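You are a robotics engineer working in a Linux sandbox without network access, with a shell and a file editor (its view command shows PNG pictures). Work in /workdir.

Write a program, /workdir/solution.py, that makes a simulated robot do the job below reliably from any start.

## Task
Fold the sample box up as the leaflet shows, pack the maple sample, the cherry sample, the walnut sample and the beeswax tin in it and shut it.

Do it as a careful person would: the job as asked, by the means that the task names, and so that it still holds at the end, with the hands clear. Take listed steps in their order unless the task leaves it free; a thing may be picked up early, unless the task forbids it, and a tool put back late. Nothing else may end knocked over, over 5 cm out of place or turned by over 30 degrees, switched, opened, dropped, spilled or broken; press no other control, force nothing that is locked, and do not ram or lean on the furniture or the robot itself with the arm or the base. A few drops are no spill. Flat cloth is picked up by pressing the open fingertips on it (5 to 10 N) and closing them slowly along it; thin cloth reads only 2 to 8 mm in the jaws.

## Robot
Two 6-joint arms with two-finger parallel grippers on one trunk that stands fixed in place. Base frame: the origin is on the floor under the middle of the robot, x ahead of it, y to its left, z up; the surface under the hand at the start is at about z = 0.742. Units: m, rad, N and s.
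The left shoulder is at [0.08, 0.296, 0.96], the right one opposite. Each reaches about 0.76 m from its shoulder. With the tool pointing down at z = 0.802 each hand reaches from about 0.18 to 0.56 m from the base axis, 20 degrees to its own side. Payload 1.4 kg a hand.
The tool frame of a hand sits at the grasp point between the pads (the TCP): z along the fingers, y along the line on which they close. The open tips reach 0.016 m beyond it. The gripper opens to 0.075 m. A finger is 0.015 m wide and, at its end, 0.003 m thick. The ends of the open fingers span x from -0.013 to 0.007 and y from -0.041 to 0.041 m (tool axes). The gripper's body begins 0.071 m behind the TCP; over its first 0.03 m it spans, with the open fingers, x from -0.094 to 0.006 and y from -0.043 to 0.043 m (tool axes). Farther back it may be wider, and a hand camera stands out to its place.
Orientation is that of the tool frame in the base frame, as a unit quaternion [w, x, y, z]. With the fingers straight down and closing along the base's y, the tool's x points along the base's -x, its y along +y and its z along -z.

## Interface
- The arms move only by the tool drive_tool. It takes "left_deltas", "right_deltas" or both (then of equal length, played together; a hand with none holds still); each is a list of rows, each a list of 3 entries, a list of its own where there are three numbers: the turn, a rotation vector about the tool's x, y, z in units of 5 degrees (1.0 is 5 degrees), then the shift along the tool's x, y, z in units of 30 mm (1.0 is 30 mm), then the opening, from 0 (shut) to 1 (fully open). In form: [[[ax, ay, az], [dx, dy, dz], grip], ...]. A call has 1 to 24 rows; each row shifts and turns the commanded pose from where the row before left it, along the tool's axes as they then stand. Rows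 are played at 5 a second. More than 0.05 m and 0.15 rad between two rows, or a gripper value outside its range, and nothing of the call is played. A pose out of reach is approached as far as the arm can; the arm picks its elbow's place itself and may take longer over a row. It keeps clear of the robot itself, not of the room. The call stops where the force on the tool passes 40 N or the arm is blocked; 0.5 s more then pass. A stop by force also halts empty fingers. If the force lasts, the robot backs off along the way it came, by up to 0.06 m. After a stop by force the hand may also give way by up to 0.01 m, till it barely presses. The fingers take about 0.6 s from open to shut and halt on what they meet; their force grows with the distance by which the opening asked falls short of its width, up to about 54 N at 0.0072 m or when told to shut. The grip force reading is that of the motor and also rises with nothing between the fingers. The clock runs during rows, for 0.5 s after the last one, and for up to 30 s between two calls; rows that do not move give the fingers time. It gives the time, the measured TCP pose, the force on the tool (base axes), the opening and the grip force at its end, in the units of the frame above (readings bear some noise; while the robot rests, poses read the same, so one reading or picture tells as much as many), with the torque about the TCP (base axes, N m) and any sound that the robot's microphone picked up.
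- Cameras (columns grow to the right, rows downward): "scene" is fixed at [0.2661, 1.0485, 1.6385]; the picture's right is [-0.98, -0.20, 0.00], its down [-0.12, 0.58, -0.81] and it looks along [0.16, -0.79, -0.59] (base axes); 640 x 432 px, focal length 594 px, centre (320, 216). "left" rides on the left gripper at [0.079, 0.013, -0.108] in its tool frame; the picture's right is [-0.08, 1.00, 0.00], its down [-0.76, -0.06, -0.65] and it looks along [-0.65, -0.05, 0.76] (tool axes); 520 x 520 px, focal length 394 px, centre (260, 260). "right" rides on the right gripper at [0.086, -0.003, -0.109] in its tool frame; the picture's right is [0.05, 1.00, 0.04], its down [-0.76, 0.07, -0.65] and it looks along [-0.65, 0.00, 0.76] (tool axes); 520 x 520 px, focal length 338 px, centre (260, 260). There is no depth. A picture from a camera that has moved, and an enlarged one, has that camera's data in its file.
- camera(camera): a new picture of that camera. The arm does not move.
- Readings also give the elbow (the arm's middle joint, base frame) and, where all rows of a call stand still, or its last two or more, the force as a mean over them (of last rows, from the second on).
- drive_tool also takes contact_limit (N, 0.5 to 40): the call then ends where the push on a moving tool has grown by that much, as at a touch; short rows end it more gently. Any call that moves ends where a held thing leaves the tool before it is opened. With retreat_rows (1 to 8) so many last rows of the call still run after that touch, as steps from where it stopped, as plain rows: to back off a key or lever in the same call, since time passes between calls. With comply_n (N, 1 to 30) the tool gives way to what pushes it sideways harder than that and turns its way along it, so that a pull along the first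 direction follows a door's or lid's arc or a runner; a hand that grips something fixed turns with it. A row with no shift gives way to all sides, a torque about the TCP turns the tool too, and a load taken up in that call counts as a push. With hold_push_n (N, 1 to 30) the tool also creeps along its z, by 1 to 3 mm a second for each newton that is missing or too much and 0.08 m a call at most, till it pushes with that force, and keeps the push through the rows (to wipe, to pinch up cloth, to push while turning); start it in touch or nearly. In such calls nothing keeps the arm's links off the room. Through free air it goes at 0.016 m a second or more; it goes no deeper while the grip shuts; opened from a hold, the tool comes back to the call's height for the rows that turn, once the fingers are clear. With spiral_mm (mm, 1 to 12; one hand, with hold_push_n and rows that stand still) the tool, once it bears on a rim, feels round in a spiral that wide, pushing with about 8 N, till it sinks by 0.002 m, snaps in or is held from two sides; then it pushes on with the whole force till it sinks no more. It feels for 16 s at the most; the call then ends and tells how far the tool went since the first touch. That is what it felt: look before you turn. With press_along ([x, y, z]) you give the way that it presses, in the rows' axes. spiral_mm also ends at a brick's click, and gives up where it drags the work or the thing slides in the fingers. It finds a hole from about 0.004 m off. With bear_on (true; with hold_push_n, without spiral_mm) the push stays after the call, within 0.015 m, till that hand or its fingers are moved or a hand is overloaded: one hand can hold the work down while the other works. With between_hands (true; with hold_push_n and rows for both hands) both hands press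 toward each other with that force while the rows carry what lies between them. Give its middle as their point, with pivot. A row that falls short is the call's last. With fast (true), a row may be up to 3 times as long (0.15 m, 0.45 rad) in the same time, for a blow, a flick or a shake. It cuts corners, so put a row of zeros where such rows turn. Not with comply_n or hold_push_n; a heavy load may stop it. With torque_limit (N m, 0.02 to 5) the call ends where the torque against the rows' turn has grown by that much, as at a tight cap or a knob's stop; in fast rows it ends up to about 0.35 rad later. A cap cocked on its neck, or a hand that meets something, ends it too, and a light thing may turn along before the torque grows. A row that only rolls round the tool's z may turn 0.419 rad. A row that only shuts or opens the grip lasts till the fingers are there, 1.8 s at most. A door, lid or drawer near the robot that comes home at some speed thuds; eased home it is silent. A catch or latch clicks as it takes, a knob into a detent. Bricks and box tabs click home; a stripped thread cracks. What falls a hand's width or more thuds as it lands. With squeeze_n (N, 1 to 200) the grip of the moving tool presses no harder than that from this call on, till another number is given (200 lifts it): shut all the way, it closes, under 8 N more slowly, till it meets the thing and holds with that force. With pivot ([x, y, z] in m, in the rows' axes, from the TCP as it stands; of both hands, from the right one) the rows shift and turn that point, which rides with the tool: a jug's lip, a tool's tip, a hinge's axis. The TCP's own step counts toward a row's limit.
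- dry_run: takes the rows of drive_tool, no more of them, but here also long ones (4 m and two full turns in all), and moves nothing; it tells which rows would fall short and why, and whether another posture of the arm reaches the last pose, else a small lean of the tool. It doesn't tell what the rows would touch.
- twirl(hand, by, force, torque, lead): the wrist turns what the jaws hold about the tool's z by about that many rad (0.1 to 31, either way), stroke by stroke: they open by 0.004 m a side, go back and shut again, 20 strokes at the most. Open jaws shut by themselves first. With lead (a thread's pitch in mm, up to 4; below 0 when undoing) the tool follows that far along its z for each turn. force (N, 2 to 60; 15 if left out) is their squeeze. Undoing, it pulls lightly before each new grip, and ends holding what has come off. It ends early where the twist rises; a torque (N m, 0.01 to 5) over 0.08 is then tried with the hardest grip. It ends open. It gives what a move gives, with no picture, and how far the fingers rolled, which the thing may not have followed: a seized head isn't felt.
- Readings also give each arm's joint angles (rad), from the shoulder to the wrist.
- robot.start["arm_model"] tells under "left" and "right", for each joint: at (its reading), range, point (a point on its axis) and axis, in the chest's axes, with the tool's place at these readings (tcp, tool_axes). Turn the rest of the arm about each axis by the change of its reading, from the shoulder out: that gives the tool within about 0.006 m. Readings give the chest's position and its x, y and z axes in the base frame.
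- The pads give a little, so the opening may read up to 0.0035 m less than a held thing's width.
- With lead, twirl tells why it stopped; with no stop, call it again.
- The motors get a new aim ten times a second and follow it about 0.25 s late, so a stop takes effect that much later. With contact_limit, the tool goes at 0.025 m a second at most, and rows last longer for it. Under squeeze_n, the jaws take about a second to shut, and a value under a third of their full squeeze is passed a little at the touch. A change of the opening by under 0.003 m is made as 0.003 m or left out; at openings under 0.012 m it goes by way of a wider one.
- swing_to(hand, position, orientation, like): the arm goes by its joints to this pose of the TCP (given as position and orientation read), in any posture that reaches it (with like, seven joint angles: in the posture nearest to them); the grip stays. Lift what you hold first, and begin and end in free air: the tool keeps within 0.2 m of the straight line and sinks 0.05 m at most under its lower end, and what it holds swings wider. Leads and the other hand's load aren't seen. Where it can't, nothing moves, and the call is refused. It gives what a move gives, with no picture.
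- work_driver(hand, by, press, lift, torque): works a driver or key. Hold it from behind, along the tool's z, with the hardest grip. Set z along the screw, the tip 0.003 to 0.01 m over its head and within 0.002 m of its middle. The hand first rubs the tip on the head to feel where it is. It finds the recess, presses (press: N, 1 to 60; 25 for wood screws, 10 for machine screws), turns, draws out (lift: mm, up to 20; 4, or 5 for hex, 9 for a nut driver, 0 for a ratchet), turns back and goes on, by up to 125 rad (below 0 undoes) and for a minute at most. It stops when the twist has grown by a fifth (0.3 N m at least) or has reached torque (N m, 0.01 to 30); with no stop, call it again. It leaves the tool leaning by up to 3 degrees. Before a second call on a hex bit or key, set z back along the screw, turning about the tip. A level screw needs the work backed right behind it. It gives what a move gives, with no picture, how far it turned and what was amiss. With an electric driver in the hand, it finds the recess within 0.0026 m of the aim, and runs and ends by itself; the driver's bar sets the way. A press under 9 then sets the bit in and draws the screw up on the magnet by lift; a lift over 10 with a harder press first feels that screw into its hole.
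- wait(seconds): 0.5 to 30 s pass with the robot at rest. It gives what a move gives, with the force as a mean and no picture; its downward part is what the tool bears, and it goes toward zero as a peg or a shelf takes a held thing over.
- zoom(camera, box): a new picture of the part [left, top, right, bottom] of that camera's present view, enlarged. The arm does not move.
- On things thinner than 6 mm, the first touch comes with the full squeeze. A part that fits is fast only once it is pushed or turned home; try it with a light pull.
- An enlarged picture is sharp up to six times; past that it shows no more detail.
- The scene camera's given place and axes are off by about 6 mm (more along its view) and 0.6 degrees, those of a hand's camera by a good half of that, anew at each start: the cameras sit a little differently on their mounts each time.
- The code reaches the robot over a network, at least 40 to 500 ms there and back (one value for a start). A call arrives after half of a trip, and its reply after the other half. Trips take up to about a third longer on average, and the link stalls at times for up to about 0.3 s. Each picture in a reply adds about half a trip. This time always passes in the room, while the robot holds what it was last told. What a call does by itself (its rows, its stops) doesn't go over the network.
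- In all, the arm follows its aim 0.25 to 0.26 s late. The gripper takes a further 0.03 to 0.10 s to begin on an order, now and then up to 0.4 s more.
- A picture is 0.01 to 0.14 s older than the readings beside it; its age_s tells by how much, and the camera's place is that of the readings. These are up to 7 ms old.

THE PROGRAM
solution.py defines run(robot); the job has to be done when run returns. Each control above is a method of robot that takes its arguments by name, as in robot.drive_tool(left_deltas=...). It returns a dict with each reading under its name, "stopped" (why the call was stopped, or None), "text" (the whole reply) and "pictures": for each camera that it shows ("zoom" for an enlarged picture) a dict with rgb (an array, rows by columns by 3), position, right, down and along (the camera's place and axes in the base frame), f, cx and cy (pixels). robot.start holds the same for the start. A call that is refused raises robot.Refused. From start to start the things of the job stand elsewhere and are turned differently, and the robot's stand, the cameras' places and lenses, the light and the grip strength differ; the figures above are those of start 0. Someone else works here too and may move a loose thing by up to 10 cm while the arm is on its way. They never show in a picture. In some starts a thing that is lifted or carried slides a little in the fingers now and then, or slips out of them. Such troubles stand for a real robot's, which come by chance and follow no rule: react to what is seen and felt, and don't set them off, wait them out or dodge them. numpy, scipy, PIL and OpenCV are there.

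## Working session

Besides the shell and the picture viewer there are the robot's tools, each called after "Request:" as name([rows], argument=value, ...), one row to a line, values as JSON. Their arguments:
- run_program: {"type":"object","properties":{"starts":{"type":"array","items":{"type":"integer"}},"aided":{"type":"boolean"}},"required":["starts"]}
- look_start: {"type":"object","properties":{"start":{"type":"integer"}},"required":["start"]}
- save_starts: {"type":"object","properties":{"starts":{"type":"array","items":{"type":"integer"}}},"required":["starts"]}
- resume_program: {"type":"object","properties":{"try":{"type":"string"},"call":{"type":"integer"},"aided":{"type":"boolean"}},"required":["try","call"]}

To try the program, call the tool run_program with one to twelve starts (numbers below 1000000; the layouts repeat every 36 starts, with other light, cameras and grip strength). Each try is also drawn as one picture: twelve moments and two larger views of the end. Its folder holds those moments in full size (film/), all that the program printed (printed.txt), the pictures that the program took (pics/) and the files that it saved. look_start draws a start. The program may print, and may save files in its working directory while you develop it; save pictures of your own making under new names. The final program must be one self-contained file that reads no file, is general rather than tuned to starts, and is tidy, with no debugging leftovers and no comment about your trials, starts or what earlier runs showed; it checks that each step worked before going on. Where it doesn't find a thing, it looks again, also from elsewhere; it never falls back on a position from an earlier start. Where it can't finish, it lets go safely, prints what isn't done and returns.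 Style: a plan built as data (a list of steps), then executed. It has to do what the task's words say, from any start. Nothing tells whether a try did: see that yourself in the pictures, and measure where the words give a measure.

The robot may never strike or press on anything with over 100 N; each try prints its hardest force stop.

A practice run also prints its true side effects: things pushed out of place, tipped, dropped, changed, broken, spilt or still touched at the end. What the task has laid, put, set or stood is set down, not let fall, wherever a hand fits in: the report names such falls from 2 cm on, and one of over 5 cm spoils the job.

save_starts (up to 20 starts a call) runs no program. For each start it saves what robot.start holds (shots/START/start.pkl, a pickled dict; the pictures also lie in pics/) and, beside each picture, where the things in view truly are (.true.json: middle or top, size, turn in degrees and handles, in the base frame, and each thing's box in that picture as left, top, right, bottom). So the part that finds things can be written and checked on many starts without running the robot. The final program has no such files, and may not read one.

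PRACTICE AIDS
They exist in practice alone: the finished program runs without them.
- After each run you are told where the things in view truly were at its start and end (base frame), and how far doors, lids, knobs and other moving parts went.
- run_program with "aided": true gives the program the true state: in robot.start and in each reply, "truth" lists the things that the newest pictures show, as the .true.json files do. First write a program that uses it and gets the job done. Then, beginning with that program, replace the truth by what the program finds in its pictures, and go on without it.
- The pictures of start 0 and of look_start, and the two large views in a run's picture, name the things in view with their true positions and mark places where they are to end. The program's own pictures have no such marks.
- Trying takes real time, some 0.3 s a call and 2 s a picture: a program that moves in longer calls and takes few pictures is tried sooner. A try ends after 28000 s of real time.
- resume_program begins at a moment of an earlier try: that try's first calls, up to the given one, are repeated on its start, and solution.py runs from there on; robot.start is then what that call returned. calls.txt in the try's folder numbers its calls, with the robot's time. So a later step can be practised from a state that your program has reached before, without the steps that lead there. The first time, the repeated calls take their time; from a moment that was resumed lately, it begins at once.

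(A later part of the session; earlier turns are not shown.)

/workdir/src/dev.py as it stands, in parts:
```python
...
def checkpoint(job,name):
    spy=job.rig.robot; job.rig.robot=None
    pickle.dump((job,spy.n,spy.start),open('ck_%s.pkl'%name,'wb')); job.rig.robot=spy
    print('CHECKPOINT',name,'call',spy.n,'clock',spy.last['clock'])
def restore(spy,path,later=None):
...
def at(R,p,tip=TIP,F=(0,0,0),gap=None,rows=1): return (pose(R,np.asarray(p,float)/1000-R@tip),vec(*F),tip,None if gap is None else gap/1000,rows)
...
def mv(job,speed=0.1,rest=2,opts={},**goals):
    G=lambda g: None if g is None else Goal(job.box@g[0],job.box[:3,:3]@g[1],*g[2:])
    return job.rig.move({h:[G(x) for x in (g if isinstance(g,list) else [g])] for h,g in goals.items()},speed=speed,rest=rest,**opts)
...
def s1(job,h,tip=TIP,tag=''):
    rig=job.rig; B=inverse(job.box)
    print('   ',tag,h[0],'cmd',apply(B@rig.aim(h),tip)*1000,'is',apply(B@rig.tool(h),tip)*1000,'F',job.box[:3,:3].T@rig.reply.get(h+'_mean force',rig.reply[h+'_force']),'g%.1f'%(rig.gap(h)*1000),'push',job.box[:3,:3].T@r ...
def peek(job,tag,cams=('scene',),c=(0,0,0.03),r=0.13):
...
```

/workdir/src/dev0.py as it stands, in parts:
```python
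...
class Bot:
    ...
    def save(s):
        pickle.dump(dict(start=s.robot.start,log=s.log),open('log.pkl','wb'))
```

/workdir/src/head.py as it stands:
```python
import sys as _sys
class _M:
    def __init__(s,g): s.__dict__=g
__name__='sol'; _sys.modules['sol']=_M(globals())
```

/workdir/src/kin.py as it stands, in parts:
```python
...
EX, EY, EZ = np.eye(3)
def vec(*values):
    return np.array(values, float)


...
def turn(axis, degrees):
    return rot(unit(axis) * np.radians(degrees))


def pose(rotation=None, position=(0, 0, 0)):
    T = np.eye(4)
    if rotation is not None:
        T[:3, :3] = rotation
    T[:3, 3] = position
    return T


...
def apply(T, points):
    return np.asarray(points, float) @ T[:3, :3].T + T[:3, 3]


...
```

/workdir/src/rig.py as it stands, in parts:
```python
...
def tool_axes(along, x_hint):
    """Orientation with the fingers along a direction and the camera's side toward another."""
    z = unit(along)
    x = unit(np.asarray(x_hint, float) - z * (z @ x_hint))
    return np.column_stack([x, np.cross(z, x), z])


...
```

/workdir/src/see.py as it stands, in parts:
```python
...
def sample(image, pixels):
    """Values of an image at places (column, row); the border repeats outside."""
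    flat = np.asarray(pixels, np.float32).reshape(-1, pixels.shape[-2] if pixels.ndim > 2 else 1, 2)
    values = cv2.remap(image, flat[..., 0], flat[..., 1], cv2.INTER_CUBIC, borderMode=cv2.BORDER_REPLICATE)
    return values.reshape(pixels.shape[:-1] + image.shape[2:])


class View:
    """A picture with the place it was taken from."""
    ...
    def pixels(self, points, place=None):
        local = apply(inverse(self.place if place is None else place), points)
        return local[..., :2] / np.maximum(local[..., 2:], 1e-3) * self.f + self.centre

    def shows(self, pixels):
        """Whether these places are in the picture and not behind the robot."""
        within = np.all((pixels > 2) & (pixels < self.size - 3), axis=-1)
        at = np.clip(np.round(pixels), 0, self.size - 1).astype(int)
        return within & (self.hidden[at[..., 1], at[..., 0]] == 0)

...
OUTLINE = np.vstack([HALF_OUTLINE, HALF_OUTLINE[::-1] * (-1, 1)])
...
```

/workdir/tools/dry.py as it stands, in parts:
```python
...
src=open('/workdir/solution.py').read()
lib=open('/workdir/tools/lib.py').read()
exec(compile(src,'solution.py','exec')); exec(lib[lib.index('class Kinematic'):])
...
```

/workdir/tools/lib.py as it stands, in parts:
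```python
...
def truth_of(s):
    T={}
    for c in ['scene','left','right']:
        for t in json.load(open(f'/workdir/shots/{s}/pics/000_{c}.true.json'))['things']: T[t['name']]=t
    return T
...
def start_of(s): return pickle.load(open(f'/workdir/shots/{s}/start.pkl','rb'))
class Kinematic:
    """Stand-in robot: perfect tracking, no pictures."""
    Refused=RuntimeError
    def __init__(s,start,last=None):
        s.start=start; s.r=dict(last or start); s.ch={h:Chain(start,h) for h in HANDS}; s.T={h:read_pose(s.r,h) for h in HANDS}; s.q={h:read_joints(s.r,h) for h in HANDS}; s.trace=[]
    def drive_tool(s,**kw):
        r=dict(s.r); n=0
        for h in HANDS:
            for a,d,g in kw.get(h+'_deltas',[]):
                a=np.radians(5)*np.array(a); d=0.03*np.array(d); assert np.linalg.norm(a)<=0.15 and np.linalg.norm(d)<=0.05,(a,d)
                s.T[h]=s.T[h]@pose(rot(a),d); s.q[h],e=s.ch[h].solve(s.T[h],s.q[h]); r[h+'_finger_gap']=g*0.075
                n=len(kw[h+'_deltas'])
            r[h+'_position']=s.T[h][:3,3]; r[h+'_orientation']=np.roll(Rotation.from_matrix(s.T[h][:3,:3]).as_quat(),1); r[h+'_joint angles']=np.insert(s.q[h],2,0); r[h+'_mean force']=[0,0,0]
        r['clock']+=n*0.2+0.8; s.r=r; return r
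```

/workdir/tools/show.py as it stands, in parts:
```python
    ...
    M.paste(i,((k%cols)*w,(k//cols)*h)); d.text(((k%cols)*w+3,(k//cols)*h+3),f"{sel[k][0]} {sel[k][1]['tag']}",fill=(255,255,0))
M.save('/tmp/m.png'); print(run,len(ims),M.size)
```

```bash
cd /workdir && ./out 60
```

```text
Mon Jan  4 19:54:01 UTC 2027
/workdir/runs/029_start2
     r cmd [135.   0.  34.] is [137.3   0.7  34.4] F [2.5 2.5 0.6] g0.0 push [ 0.8 -0.   2.2] G 37.4 dR [-0.7 -0.  -0. ]
CHECKPOINT ready call 122 clock 255.5
     r cmd [82.6 -0.  35.2] is [58.5 -6.8 48.3] F [3.9 0.6 1.2] g0.0 push [-0.3  0.1 -0.5] G 37.5 dR [-1.5  5.7  0.4]
[124] push118: rs=63.1 box [0.424, -0.093, 0.737] -156.0 tilt 0
[126] held: rs=63.1 box [0.424, -0.093, 0.737] -156.0 tilt 0
     r cmd [135.   0.  34.] is [128.5  -1.1  36.2] F [-3.3  0.  -1.3] g0.0 push [ 1.8 -0.4  2.8] G 37.8 dR [-0.5  1.2  0. ]
[128] off: rs=43.1 box [0.424, -0.093, 0.737] -156.0 tilt 0
     r cmd [70.3 -0.  27.1] is [60.6 -6.3 30.7] F [2.1 0.3 1.5] g0.0 push [-1.4  0.7 -3.6] G 37.8 dR [-1.   2.6  0.5]
[130] push140: rs=49 box [0.424, -0.093, 0.737] -156.0 tilt 0
     r cmd [135.   0.  34.] is [129.2  -1.3  36.7] F [-3.6  0.3 -1.1] g0.0 push [ 1.1 -0.   1. ] G 37.2 dR [-0.4  1.2  0.1]
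[132] off: rs=42.8 box [0.424, -0.093, 0.737] -156.0 tilt 0
     r cmd [62.3 -0.  16.3] is [65.7 -3.6 11.7] F [ 0.5 -0.6  1.9] g0.0 push [-0.2  0.3 -1.7] G 37.1 dR [-1.  -0.3  0.2]
[134] push160: rs=49 box [0.424, -0.093, 0.737] -156.0 tilt 0
     r cmd [135.   0.  34.] is [129.2  -1.   36.7] F [-3.4  0.5 -0.7] g0.0 push [ 1.3 -0.1  1.4] G 37.3 dR [-0.4  1.2  0.2]
[136] off: rs=43.1 box [0.424, -0.093, 0.737] -156.0 tilt 0
     r cmd [59.  -0.   6.8] is [72.1 -3.5  3.8] F [4.6 0.1 8.2] g0.0 push [-2.6  1.5 -7.7] G 37.6 dR [-0.7 -2.2  0.5]
[138] push175: rs=49 box [0.424, -0.093, 0.737] -156.0 tilt 0
     r cmd [135.   0.  34.] is [129.4  -1.   36.7] F [-4.   0.3 -1.5] g0.0 push [ 1.8 -0.2  2.4] G 37.1 dR [-0.6  1.3  0.3]
[140] off: rs=42.6 box [0.424, -0.093, 0.737] -156.0 tilt 0
CHECKPOINT end call 140 clock 317.3
```

```bash
cd /workdir && cat > exp/e7.py <<'E'
def main(spy):
    job=restore(spy,'028/95','028:113'); rig=job.rig; h='right'
    def go(T,t='',**k): mv(job,**{h:T},speed=0.05,**k); s1(job,h)
    S=lambda t:peek(job,t,(h,)).get('right side')
    R=tool_axes((-0.3,0,-1),EY)
    def P(a,f=4,r=40):
        c,s=np.cos(np.radians(a)),np.sin(np.radians(a))
        return at(R,(96.5+r*c+4.5*s,30,r*s-3.5*c),F=(-0.8*f*s,0,f*c))
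    for a in (125,135,145,155):
        go(P(a)); got=S('push%d'%a)
        if got<100: return
    go([P(a,0) for a in np.linspace(140,80,5)]+[at(R,(135,30,34))]); S('off')
    go([at(R,(112,30,32)),P(95,2,34),P(110,3,36),P(125,4,38),P(135),P(145),P(155)]); S('again'); spy.wait(seconds=30); S('held')
    go([P(a,0) for a in np.linspace(140,80,5)]+[at(R,(135,30,34))]); S('off')
    checkpoint(job,'end')
E
./mk e7 d; cat > /tmp/gl.py <<'E'
import os,sys
os.environ['MUJOCO_GL']=sys.argv[1]
import mujoco
m=mujoco.MjModel.from_xml_string('<mujoco><worldbody><geom size="1"/></worldbody></mujoco>'); d=mujoco.MjData(m)
r=mujoco.Renderer(m,100,100); r.update_scene(d); print(r.render().shape)
E
for g in egl osmesa; do python3 /tmp/gl.py $g 2>&1 | tail -1; done
```

```text
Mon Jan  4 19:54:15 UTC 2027
DRY FAIL Traceback (most recent call last): | try: main(spy) | File "solution.py", line 876, in main | TypeError: '<' not supported between instances of 'NoneType' and 'int'
    if got<100: return
       ^^^^^^^
AttributeError: 'NoneType' object has no attribute 'eglQueryString'
AttributeError: 'NoneType' object has no attribute 'glGetError'
```

Request:
resume_program(try="028_start2", call=113, aided=true)

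```text
start 2: the program ran to its end; ended at 272 s after 16 calls; force stops 0; side effects: sample box is still touched; picture: runs/030_start2/film.png
truly, at the start (base frame, m): sample box middle [0.441, -0.019, 0.737], turned -159.0 degrees; maple sample middle [0.522, 0.287, 0.744], turned 90.0 degrees; sample box inside top [0.442, -0.02, 0.739], turned -159.0 degrees; cherry sample middle [0.386, 0.282, 0.744], turned -52.0 degrees; walnut sample middle [0.685, 0.321, 0.744], turned 93.0 degrees; beeswax tin middle [0.312, -0.243, 0.745], turned -84.0 degrees; sample box right side middle [0.327, -0.062, 0.737], turned to 0.0 degrees (shut 90.0, open 0.0); sample box right front ear middle [0.289, 0.039, 0.737], turned to -0.0 degrees (shut 90.0, open 0.0); sample box inner wall middle [0.383, 0.135, 0.737], turned to -0.0 degrees (shut 90.0, open 0.0); sample box wall top middle [0.393, 0.109, 0.737], turned to -0.0 degrees (shut 90.0, open 0.0); sample box right back ear middle [0.365, -0.162, 0.737], turned to 0.0 degrees (shut 90.0, open 0.0); sample box front wall middle [0.403, 0.082, 0.737], turned to -0.0 degrees (shut 90.0, open 0.0); sample box left front ear middle [0.517, 0.125, 0.737], turned to -0.0 degrees (shut 90.0, open 0.0); sample box back wall middle [0.479, -0.119, 0.737], turned to -0.0 degrees (shut 90.0, open 0.0); sample box right lid wing middle [0.412, -0.257, 0.737], turned to 0.0 degrees (shut 90.0, open 0.0); sample box left side middle [0.555, 0.025, 0.737], turned to 0.0 degrees (shut 90.0, open 0.0)
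truly, at the end (base frame, m): sample box middle [0.425, -0.093, 0.737], turned -155.0 degrees; maple sample middle [0.522, 0.287, 0.744], turned 90.0 degrees; sample box inside top [0.425, -0.095, 0.739], turned -155.0 degrees; cherry sample middle [0.386, 0.282, 0.744], turned -52.0 degrees; walnut sample middle [0.685, 0.321, 0.744], turned 93.0 degrees; beeswax tin middle [0.301, -0.251, 0.745], turned -94.0 degrees; sample box right side middle [0.334, -0.135, 0.763], turned to 82.6 degrees (shut 90.0, open 0.0); sample box front wall middle [0.38, 0.004, 0.737], turned to 0.0 degrees (shut 90.0, open 0.0); sample box right front ear middle [0.287, -0.038, 0.762], turned to -4.0 degrees (shut 90.0, open 0.0); sample box wall top middle [0.368, 0.031, 0.737], turned to 0.0 degrees (shut 90.0, open 0.0); sample box right back ear middle [0.377, -0.233, 0.762], turned to -4.0 degrees (shut 90.0, open 0.0); sample box inner wall middle [0.356, 0.056, 0.737], turned to -0.0 degrees (shut 90.0, open 0.0); sample box back wall middle [0.469, -0.191, 0.737], turned to 0.0 degrees (shut 90.0, open 0.0); sample box left front ear middle [0.49, 0.056, 0.737], turned to 0.0 degrees (shut 90.0, open 0.0); sample box left side middle [0.536, -0.042, 0.737], turned to 0.0 degrees (shut 90.0, open 0.0); sample box right lid wing middle [0.412, -0.333, 0.737], turned to 0.0 degrees (shut 90.0, open 0.0)
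truly, parts that move: sample box right side turns from 90 (shut) to 0 (open) degrees: 0 at the start, 0 to 142.5 on the way, 82.6 at the end; sample box right front ear turns from 90 (shut) to 0 (open) degrees: -0 at the start, -17 to -0 on the way, -4 at the end; sample box inner wall turns from 90 (shut) to 0 (open) degrees: -0 at the start, -0 to -0 on the way, -0 at the end; sample box wall top turns from 90 (shut) to 0 (open) degrees: -0 at the start, -0 to -0 on the way, 0 at the end; sample box right back ear turns from 90 (shut) to 0 (open) degrees: 0 at the start, -17 to 0 on the way, -4 at the end; sample box front wall turns from 90 (shut) to 0 (open) degrees: -0 at the start, -0 to -0 on the way, 0 at the end; sample box left front ear turns from 90 (shut) to 0 (open) degrees: -0 at the start, -0 to -0 on the way, 0 at the end; sample box back wall turns from 90 (shut) to 0 (open) degrees: -0 at the start, -0 to -0 on the way, 0 at the end
 20.1] is [71.3 26.7 24.2] F [ 7.2 -0.8 10.2] g0.0 push [-4.   1.7 -9.5] G 37.5 dR [-0.5 -1.   0.2]
[125] again: rbe=-12.4 rfe=-12.4 rs=140.2 box [0.424, -0.093, 0.737] -155.0 tilt 0
[127] held: rbe=-12.5 rfe=-12.5 rs=140.2 box [0.425, -0.093, 0.737] -155.0 tilt 0
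     r cmd [135.  30.  34.] is [136.5  29.8  32.6] F [-3.   0.5 -1.3] g0.0 push [ 0.5 -0.   1.9] G 37.7 dR [-0.4 -0.3  0. ]
[129] off: rbe=-4 rfe=-4 rs=82.6 box [0.425, -0.093, 0.737] -155.0 tilt 0
CHECKPOINT end call 129 clock 271.1
................................................................................................................................................................................................................................................................................................................................................................................................................................................................................................................................................................................................................................................................................................................................................................................................................................................................................................................................................................................................................................................................................................................................................................................................................................................................................................................................................................................................................................................................................................................................................................................................................................................................................................................................................................................................................................................................................................................................................................................................................................................................................
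```

```bash
cd /workdir && ./out 60
```

```text
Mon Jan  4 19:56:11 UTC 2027
/workdir/runs/030_start2
     r cmd [77.2 30.  34.8] is [72.5 26.6 38.4] F [ 3.1 -0.8  3.1] g0.0 push [-2.3  0.6 -3.4] G 37.5 dR [-0.6  1.4  0.2]
[115] push125: rs=125.7 box [0.424, -0.093, 0.737] -156.0 tilt 0
     r cmd [71.4 30.  30.8] is [67.3 26.4 34.1] F [ 4.9 -0.   4. ] g0.0 push [-2.   0.7 -4.1] G 37.8 dR [-0.5  1.3  0.3]
[117] push135: rbe=-0.5 rfe=-0.5 rs=134.5 box [0.424, -0.093, 0.737] -156.0 tilt 0
     r cmd [66.3 30.  25.8] is [65.5 26.6 32.1] F [ 6.  -0.5  7.7] g0.0 push [-3.3  1.3 -7.8] G 38.0 dR [-0.4  0.8  0.2]
[119] push145: rbe=-6.2 rfe=-6.3 rs=137.7 box [0.424, -0.093, 0.737] -156.0 tilt 0
     r cmd [62.1 30.  20.1] is [63.2 26.2 29.3] F [ 6.  -0.8 11.4] g0.0 push [ -4.    1.9 -11.1] G 37.7 dR [-0.3  0.7  0.3]
[121] push155: rbe=-17 rfe=-17 rs=142.5 box [0.424, -0.093, 0.737] -156.0 tilt 0
     r cmd [135.  30.  34.] is [136.2  30.1  32.9] F [-3.5  0.7 -1.5] g0.0 push [ 0.6 -0.2  2.4] G 37.7 dR [-0.5 -0.2 -0.1]
[123] off: rbe=-4.2 rfe=-4.2 rs=81.6 box [0.424, -0.093, 0.737] -156.0 tilt 0
     r cmd [62.1 30.  20.1] is [71.3 26.7 24.2] F [ 7.2 -0.8 10.2] g0.0 push [-4.   1.7 -9.5] G 37.5 dR [-0.5 -1.   0.2]
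[125] again: rbe=-12.4 rfe=-12.4 rs=140.2 box [0.424, -0.093, 0.737] -155.0 tilt 0
[127] held: rbe=-12.5 rfe=-12.5 rs=140.2 box [0.425, -0.093, 0.737] -155.0 tilt 0
     r cmd [135.  30.  34.] is [136.5  29.8  32.6] F [-3.   0.5 -1.3] g0.0 push [ 0.5 -0.   1.9] G 37.7 dR [-0.4 -0.3  0. ]
[129] off: rbe=-4 rfe=-4 rs=82.6 box [0.425, -0.093, 0.737] -155.0 tilt 0
CHECKPOINT end call 129 clock 271.1
```

```bash
cd /workdir
cat > /tmp/ov.py <<'E'
exec(open('/workdir/tools/lib.py').read())
from PIL import Image
tiles=[]
for s in range(36):
    st=start_of(s); T=truth_of(s); b=T['sample box']; z=b['centre'][2]
    c=0.0045; xs=np.arange(0.95,0.1,-c); ys=np.arange(0.68,-0.68,-c)
    Y,X=np.meshgrid(ys,xs); G=np.stack([X,Y,np.full_like(X,z)],-1)
    v=View(st['pictures']['scene'],'scene'); p=v.pixels(G); im=(sample(v.rgb,p)*v.shows(p)[...,None]).clip(0,255).astype(np.uint8).copy()
    px=lambda P:np.stack([(0.68-P[...,1])/c,(0.95-P[...,0])/c],-1).astype(np.int32)
    B=pose(turn(EZ,b['yaw']),b['centre']); cv2.polylines(im,[px(apply(B,np.c_[OUTLINE,0*OUTLINE[:,0]]))],True,(255,255,0),1)
    for y in (.296,-.296): cv2.circle(im,tuple(map(int,px(vec(.08,y)))),int(.47/c),(0,255,0),1)
    cv2.putText(im,str(s),(2,14),0,0.5,(255,0,255),2); tiles.append(im)
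Image.fromarray(np.vstack([np.hstack(tiles[i:i+6]) for i in range(0,36,6)])).save('/tmp/m.png')
E
python3 /tmp/ov.py
```

```text
(no output)
```

View /tmp/m.png

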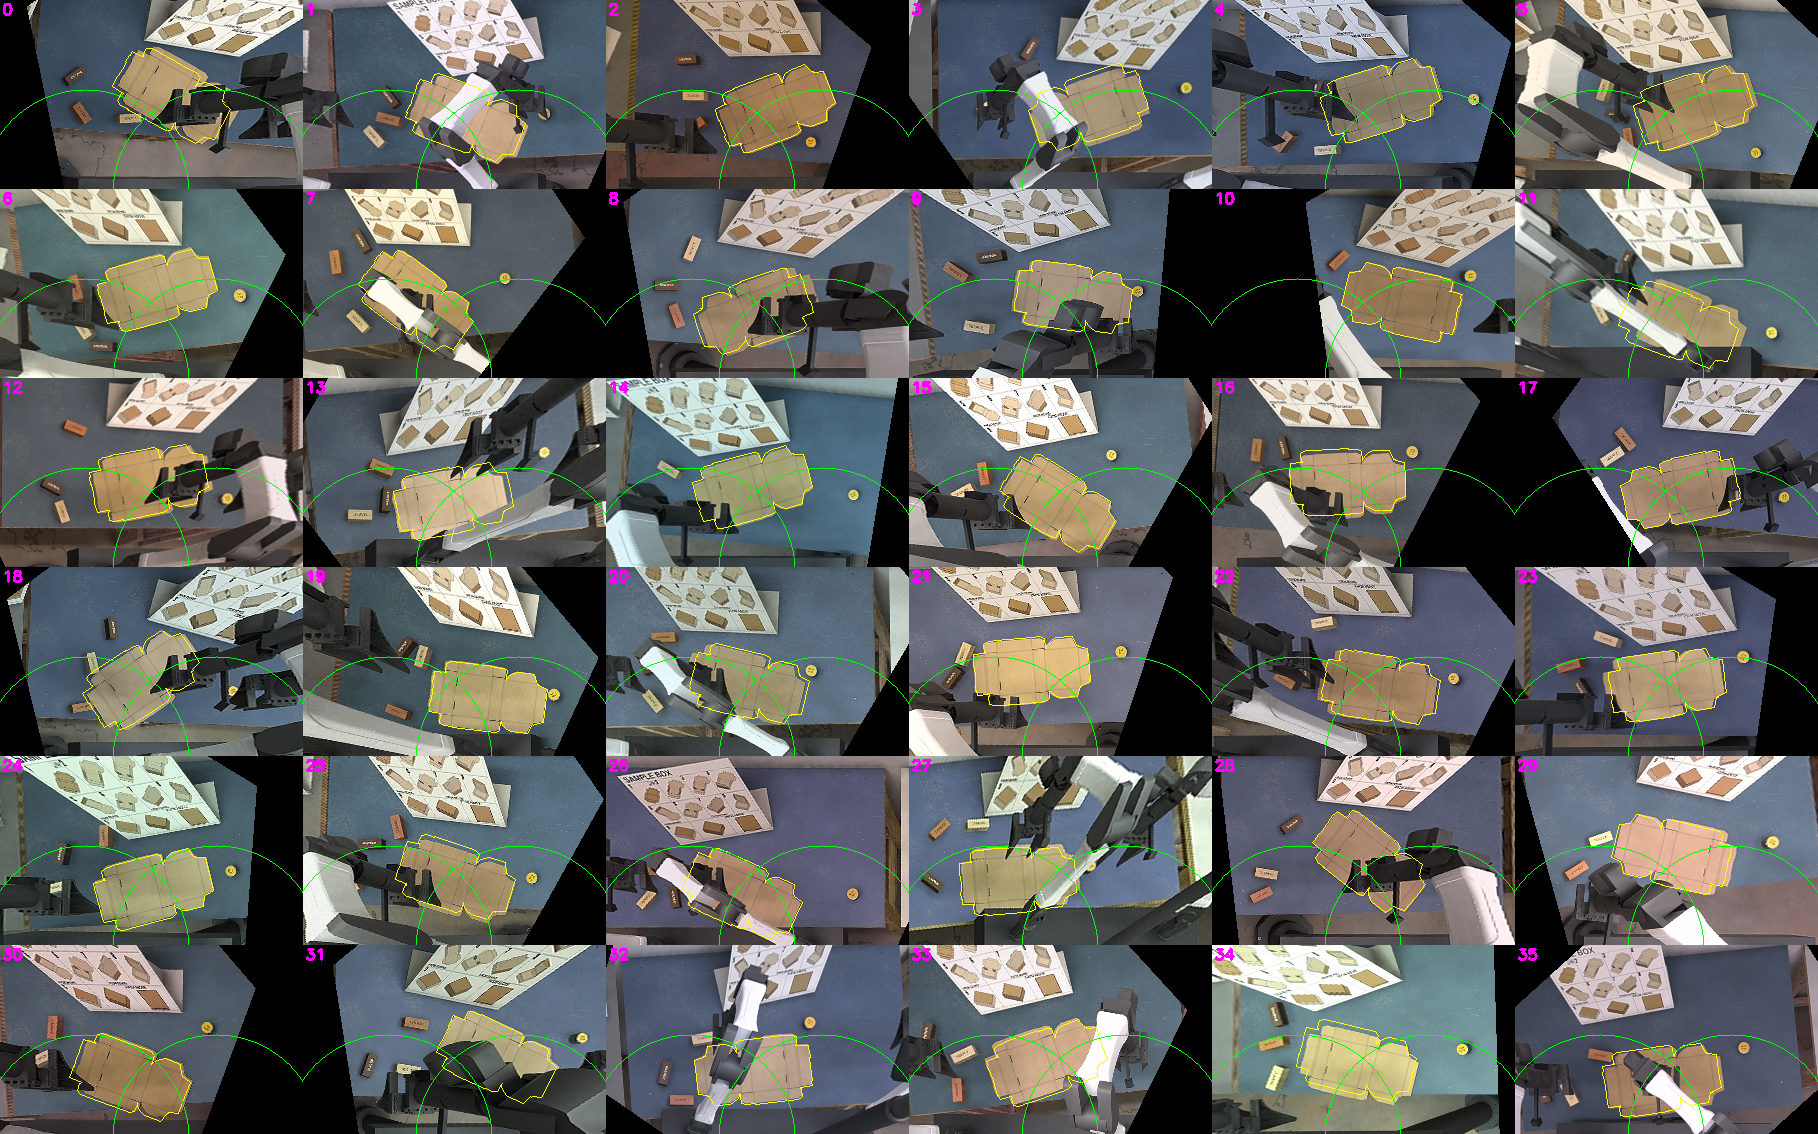

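```bash
cd /workdir && ls . src exp tools && wc -l src/*.py && cat mk out
```

```text
.:
exp
mk
out
pics
runs
shots
solution.py
src
start0
tools

exp:
e1.py
e2.py
e3.py
e4.py
e5.py
e6.py
e7.py

src:
ORDER
arm.py
dev.py
dev0.py
head.py
job0.py
kin.py
rig.py
see.py
space.py

tools:
calfit.py
dry.py
lib.py
mont.py
show.py
   71 src/arm.py
   85 src/dev.py
   60 src/dev0.py
    4 src/head.py
   88 src/job0.py
  125 src/kin.py
  209 src/rig.py
  179 src/see.py
  104 src/space.py
  925 total
#!/bin/bash
cd /workdir/src; cat head.py $(cat ORDER) dev.py ../exp/$1.py > ../solution.py; date; [ -n "$2" ] && python3 ../tools/dry.py $3
true
#!/bin/bash
date; d=$(ls -d /workdir/runs/* | sort -V | tail -1); echo $d; cut -c1-${2:-220} $d/printed.txt | head -n -1 | tail -${1:-80}
```

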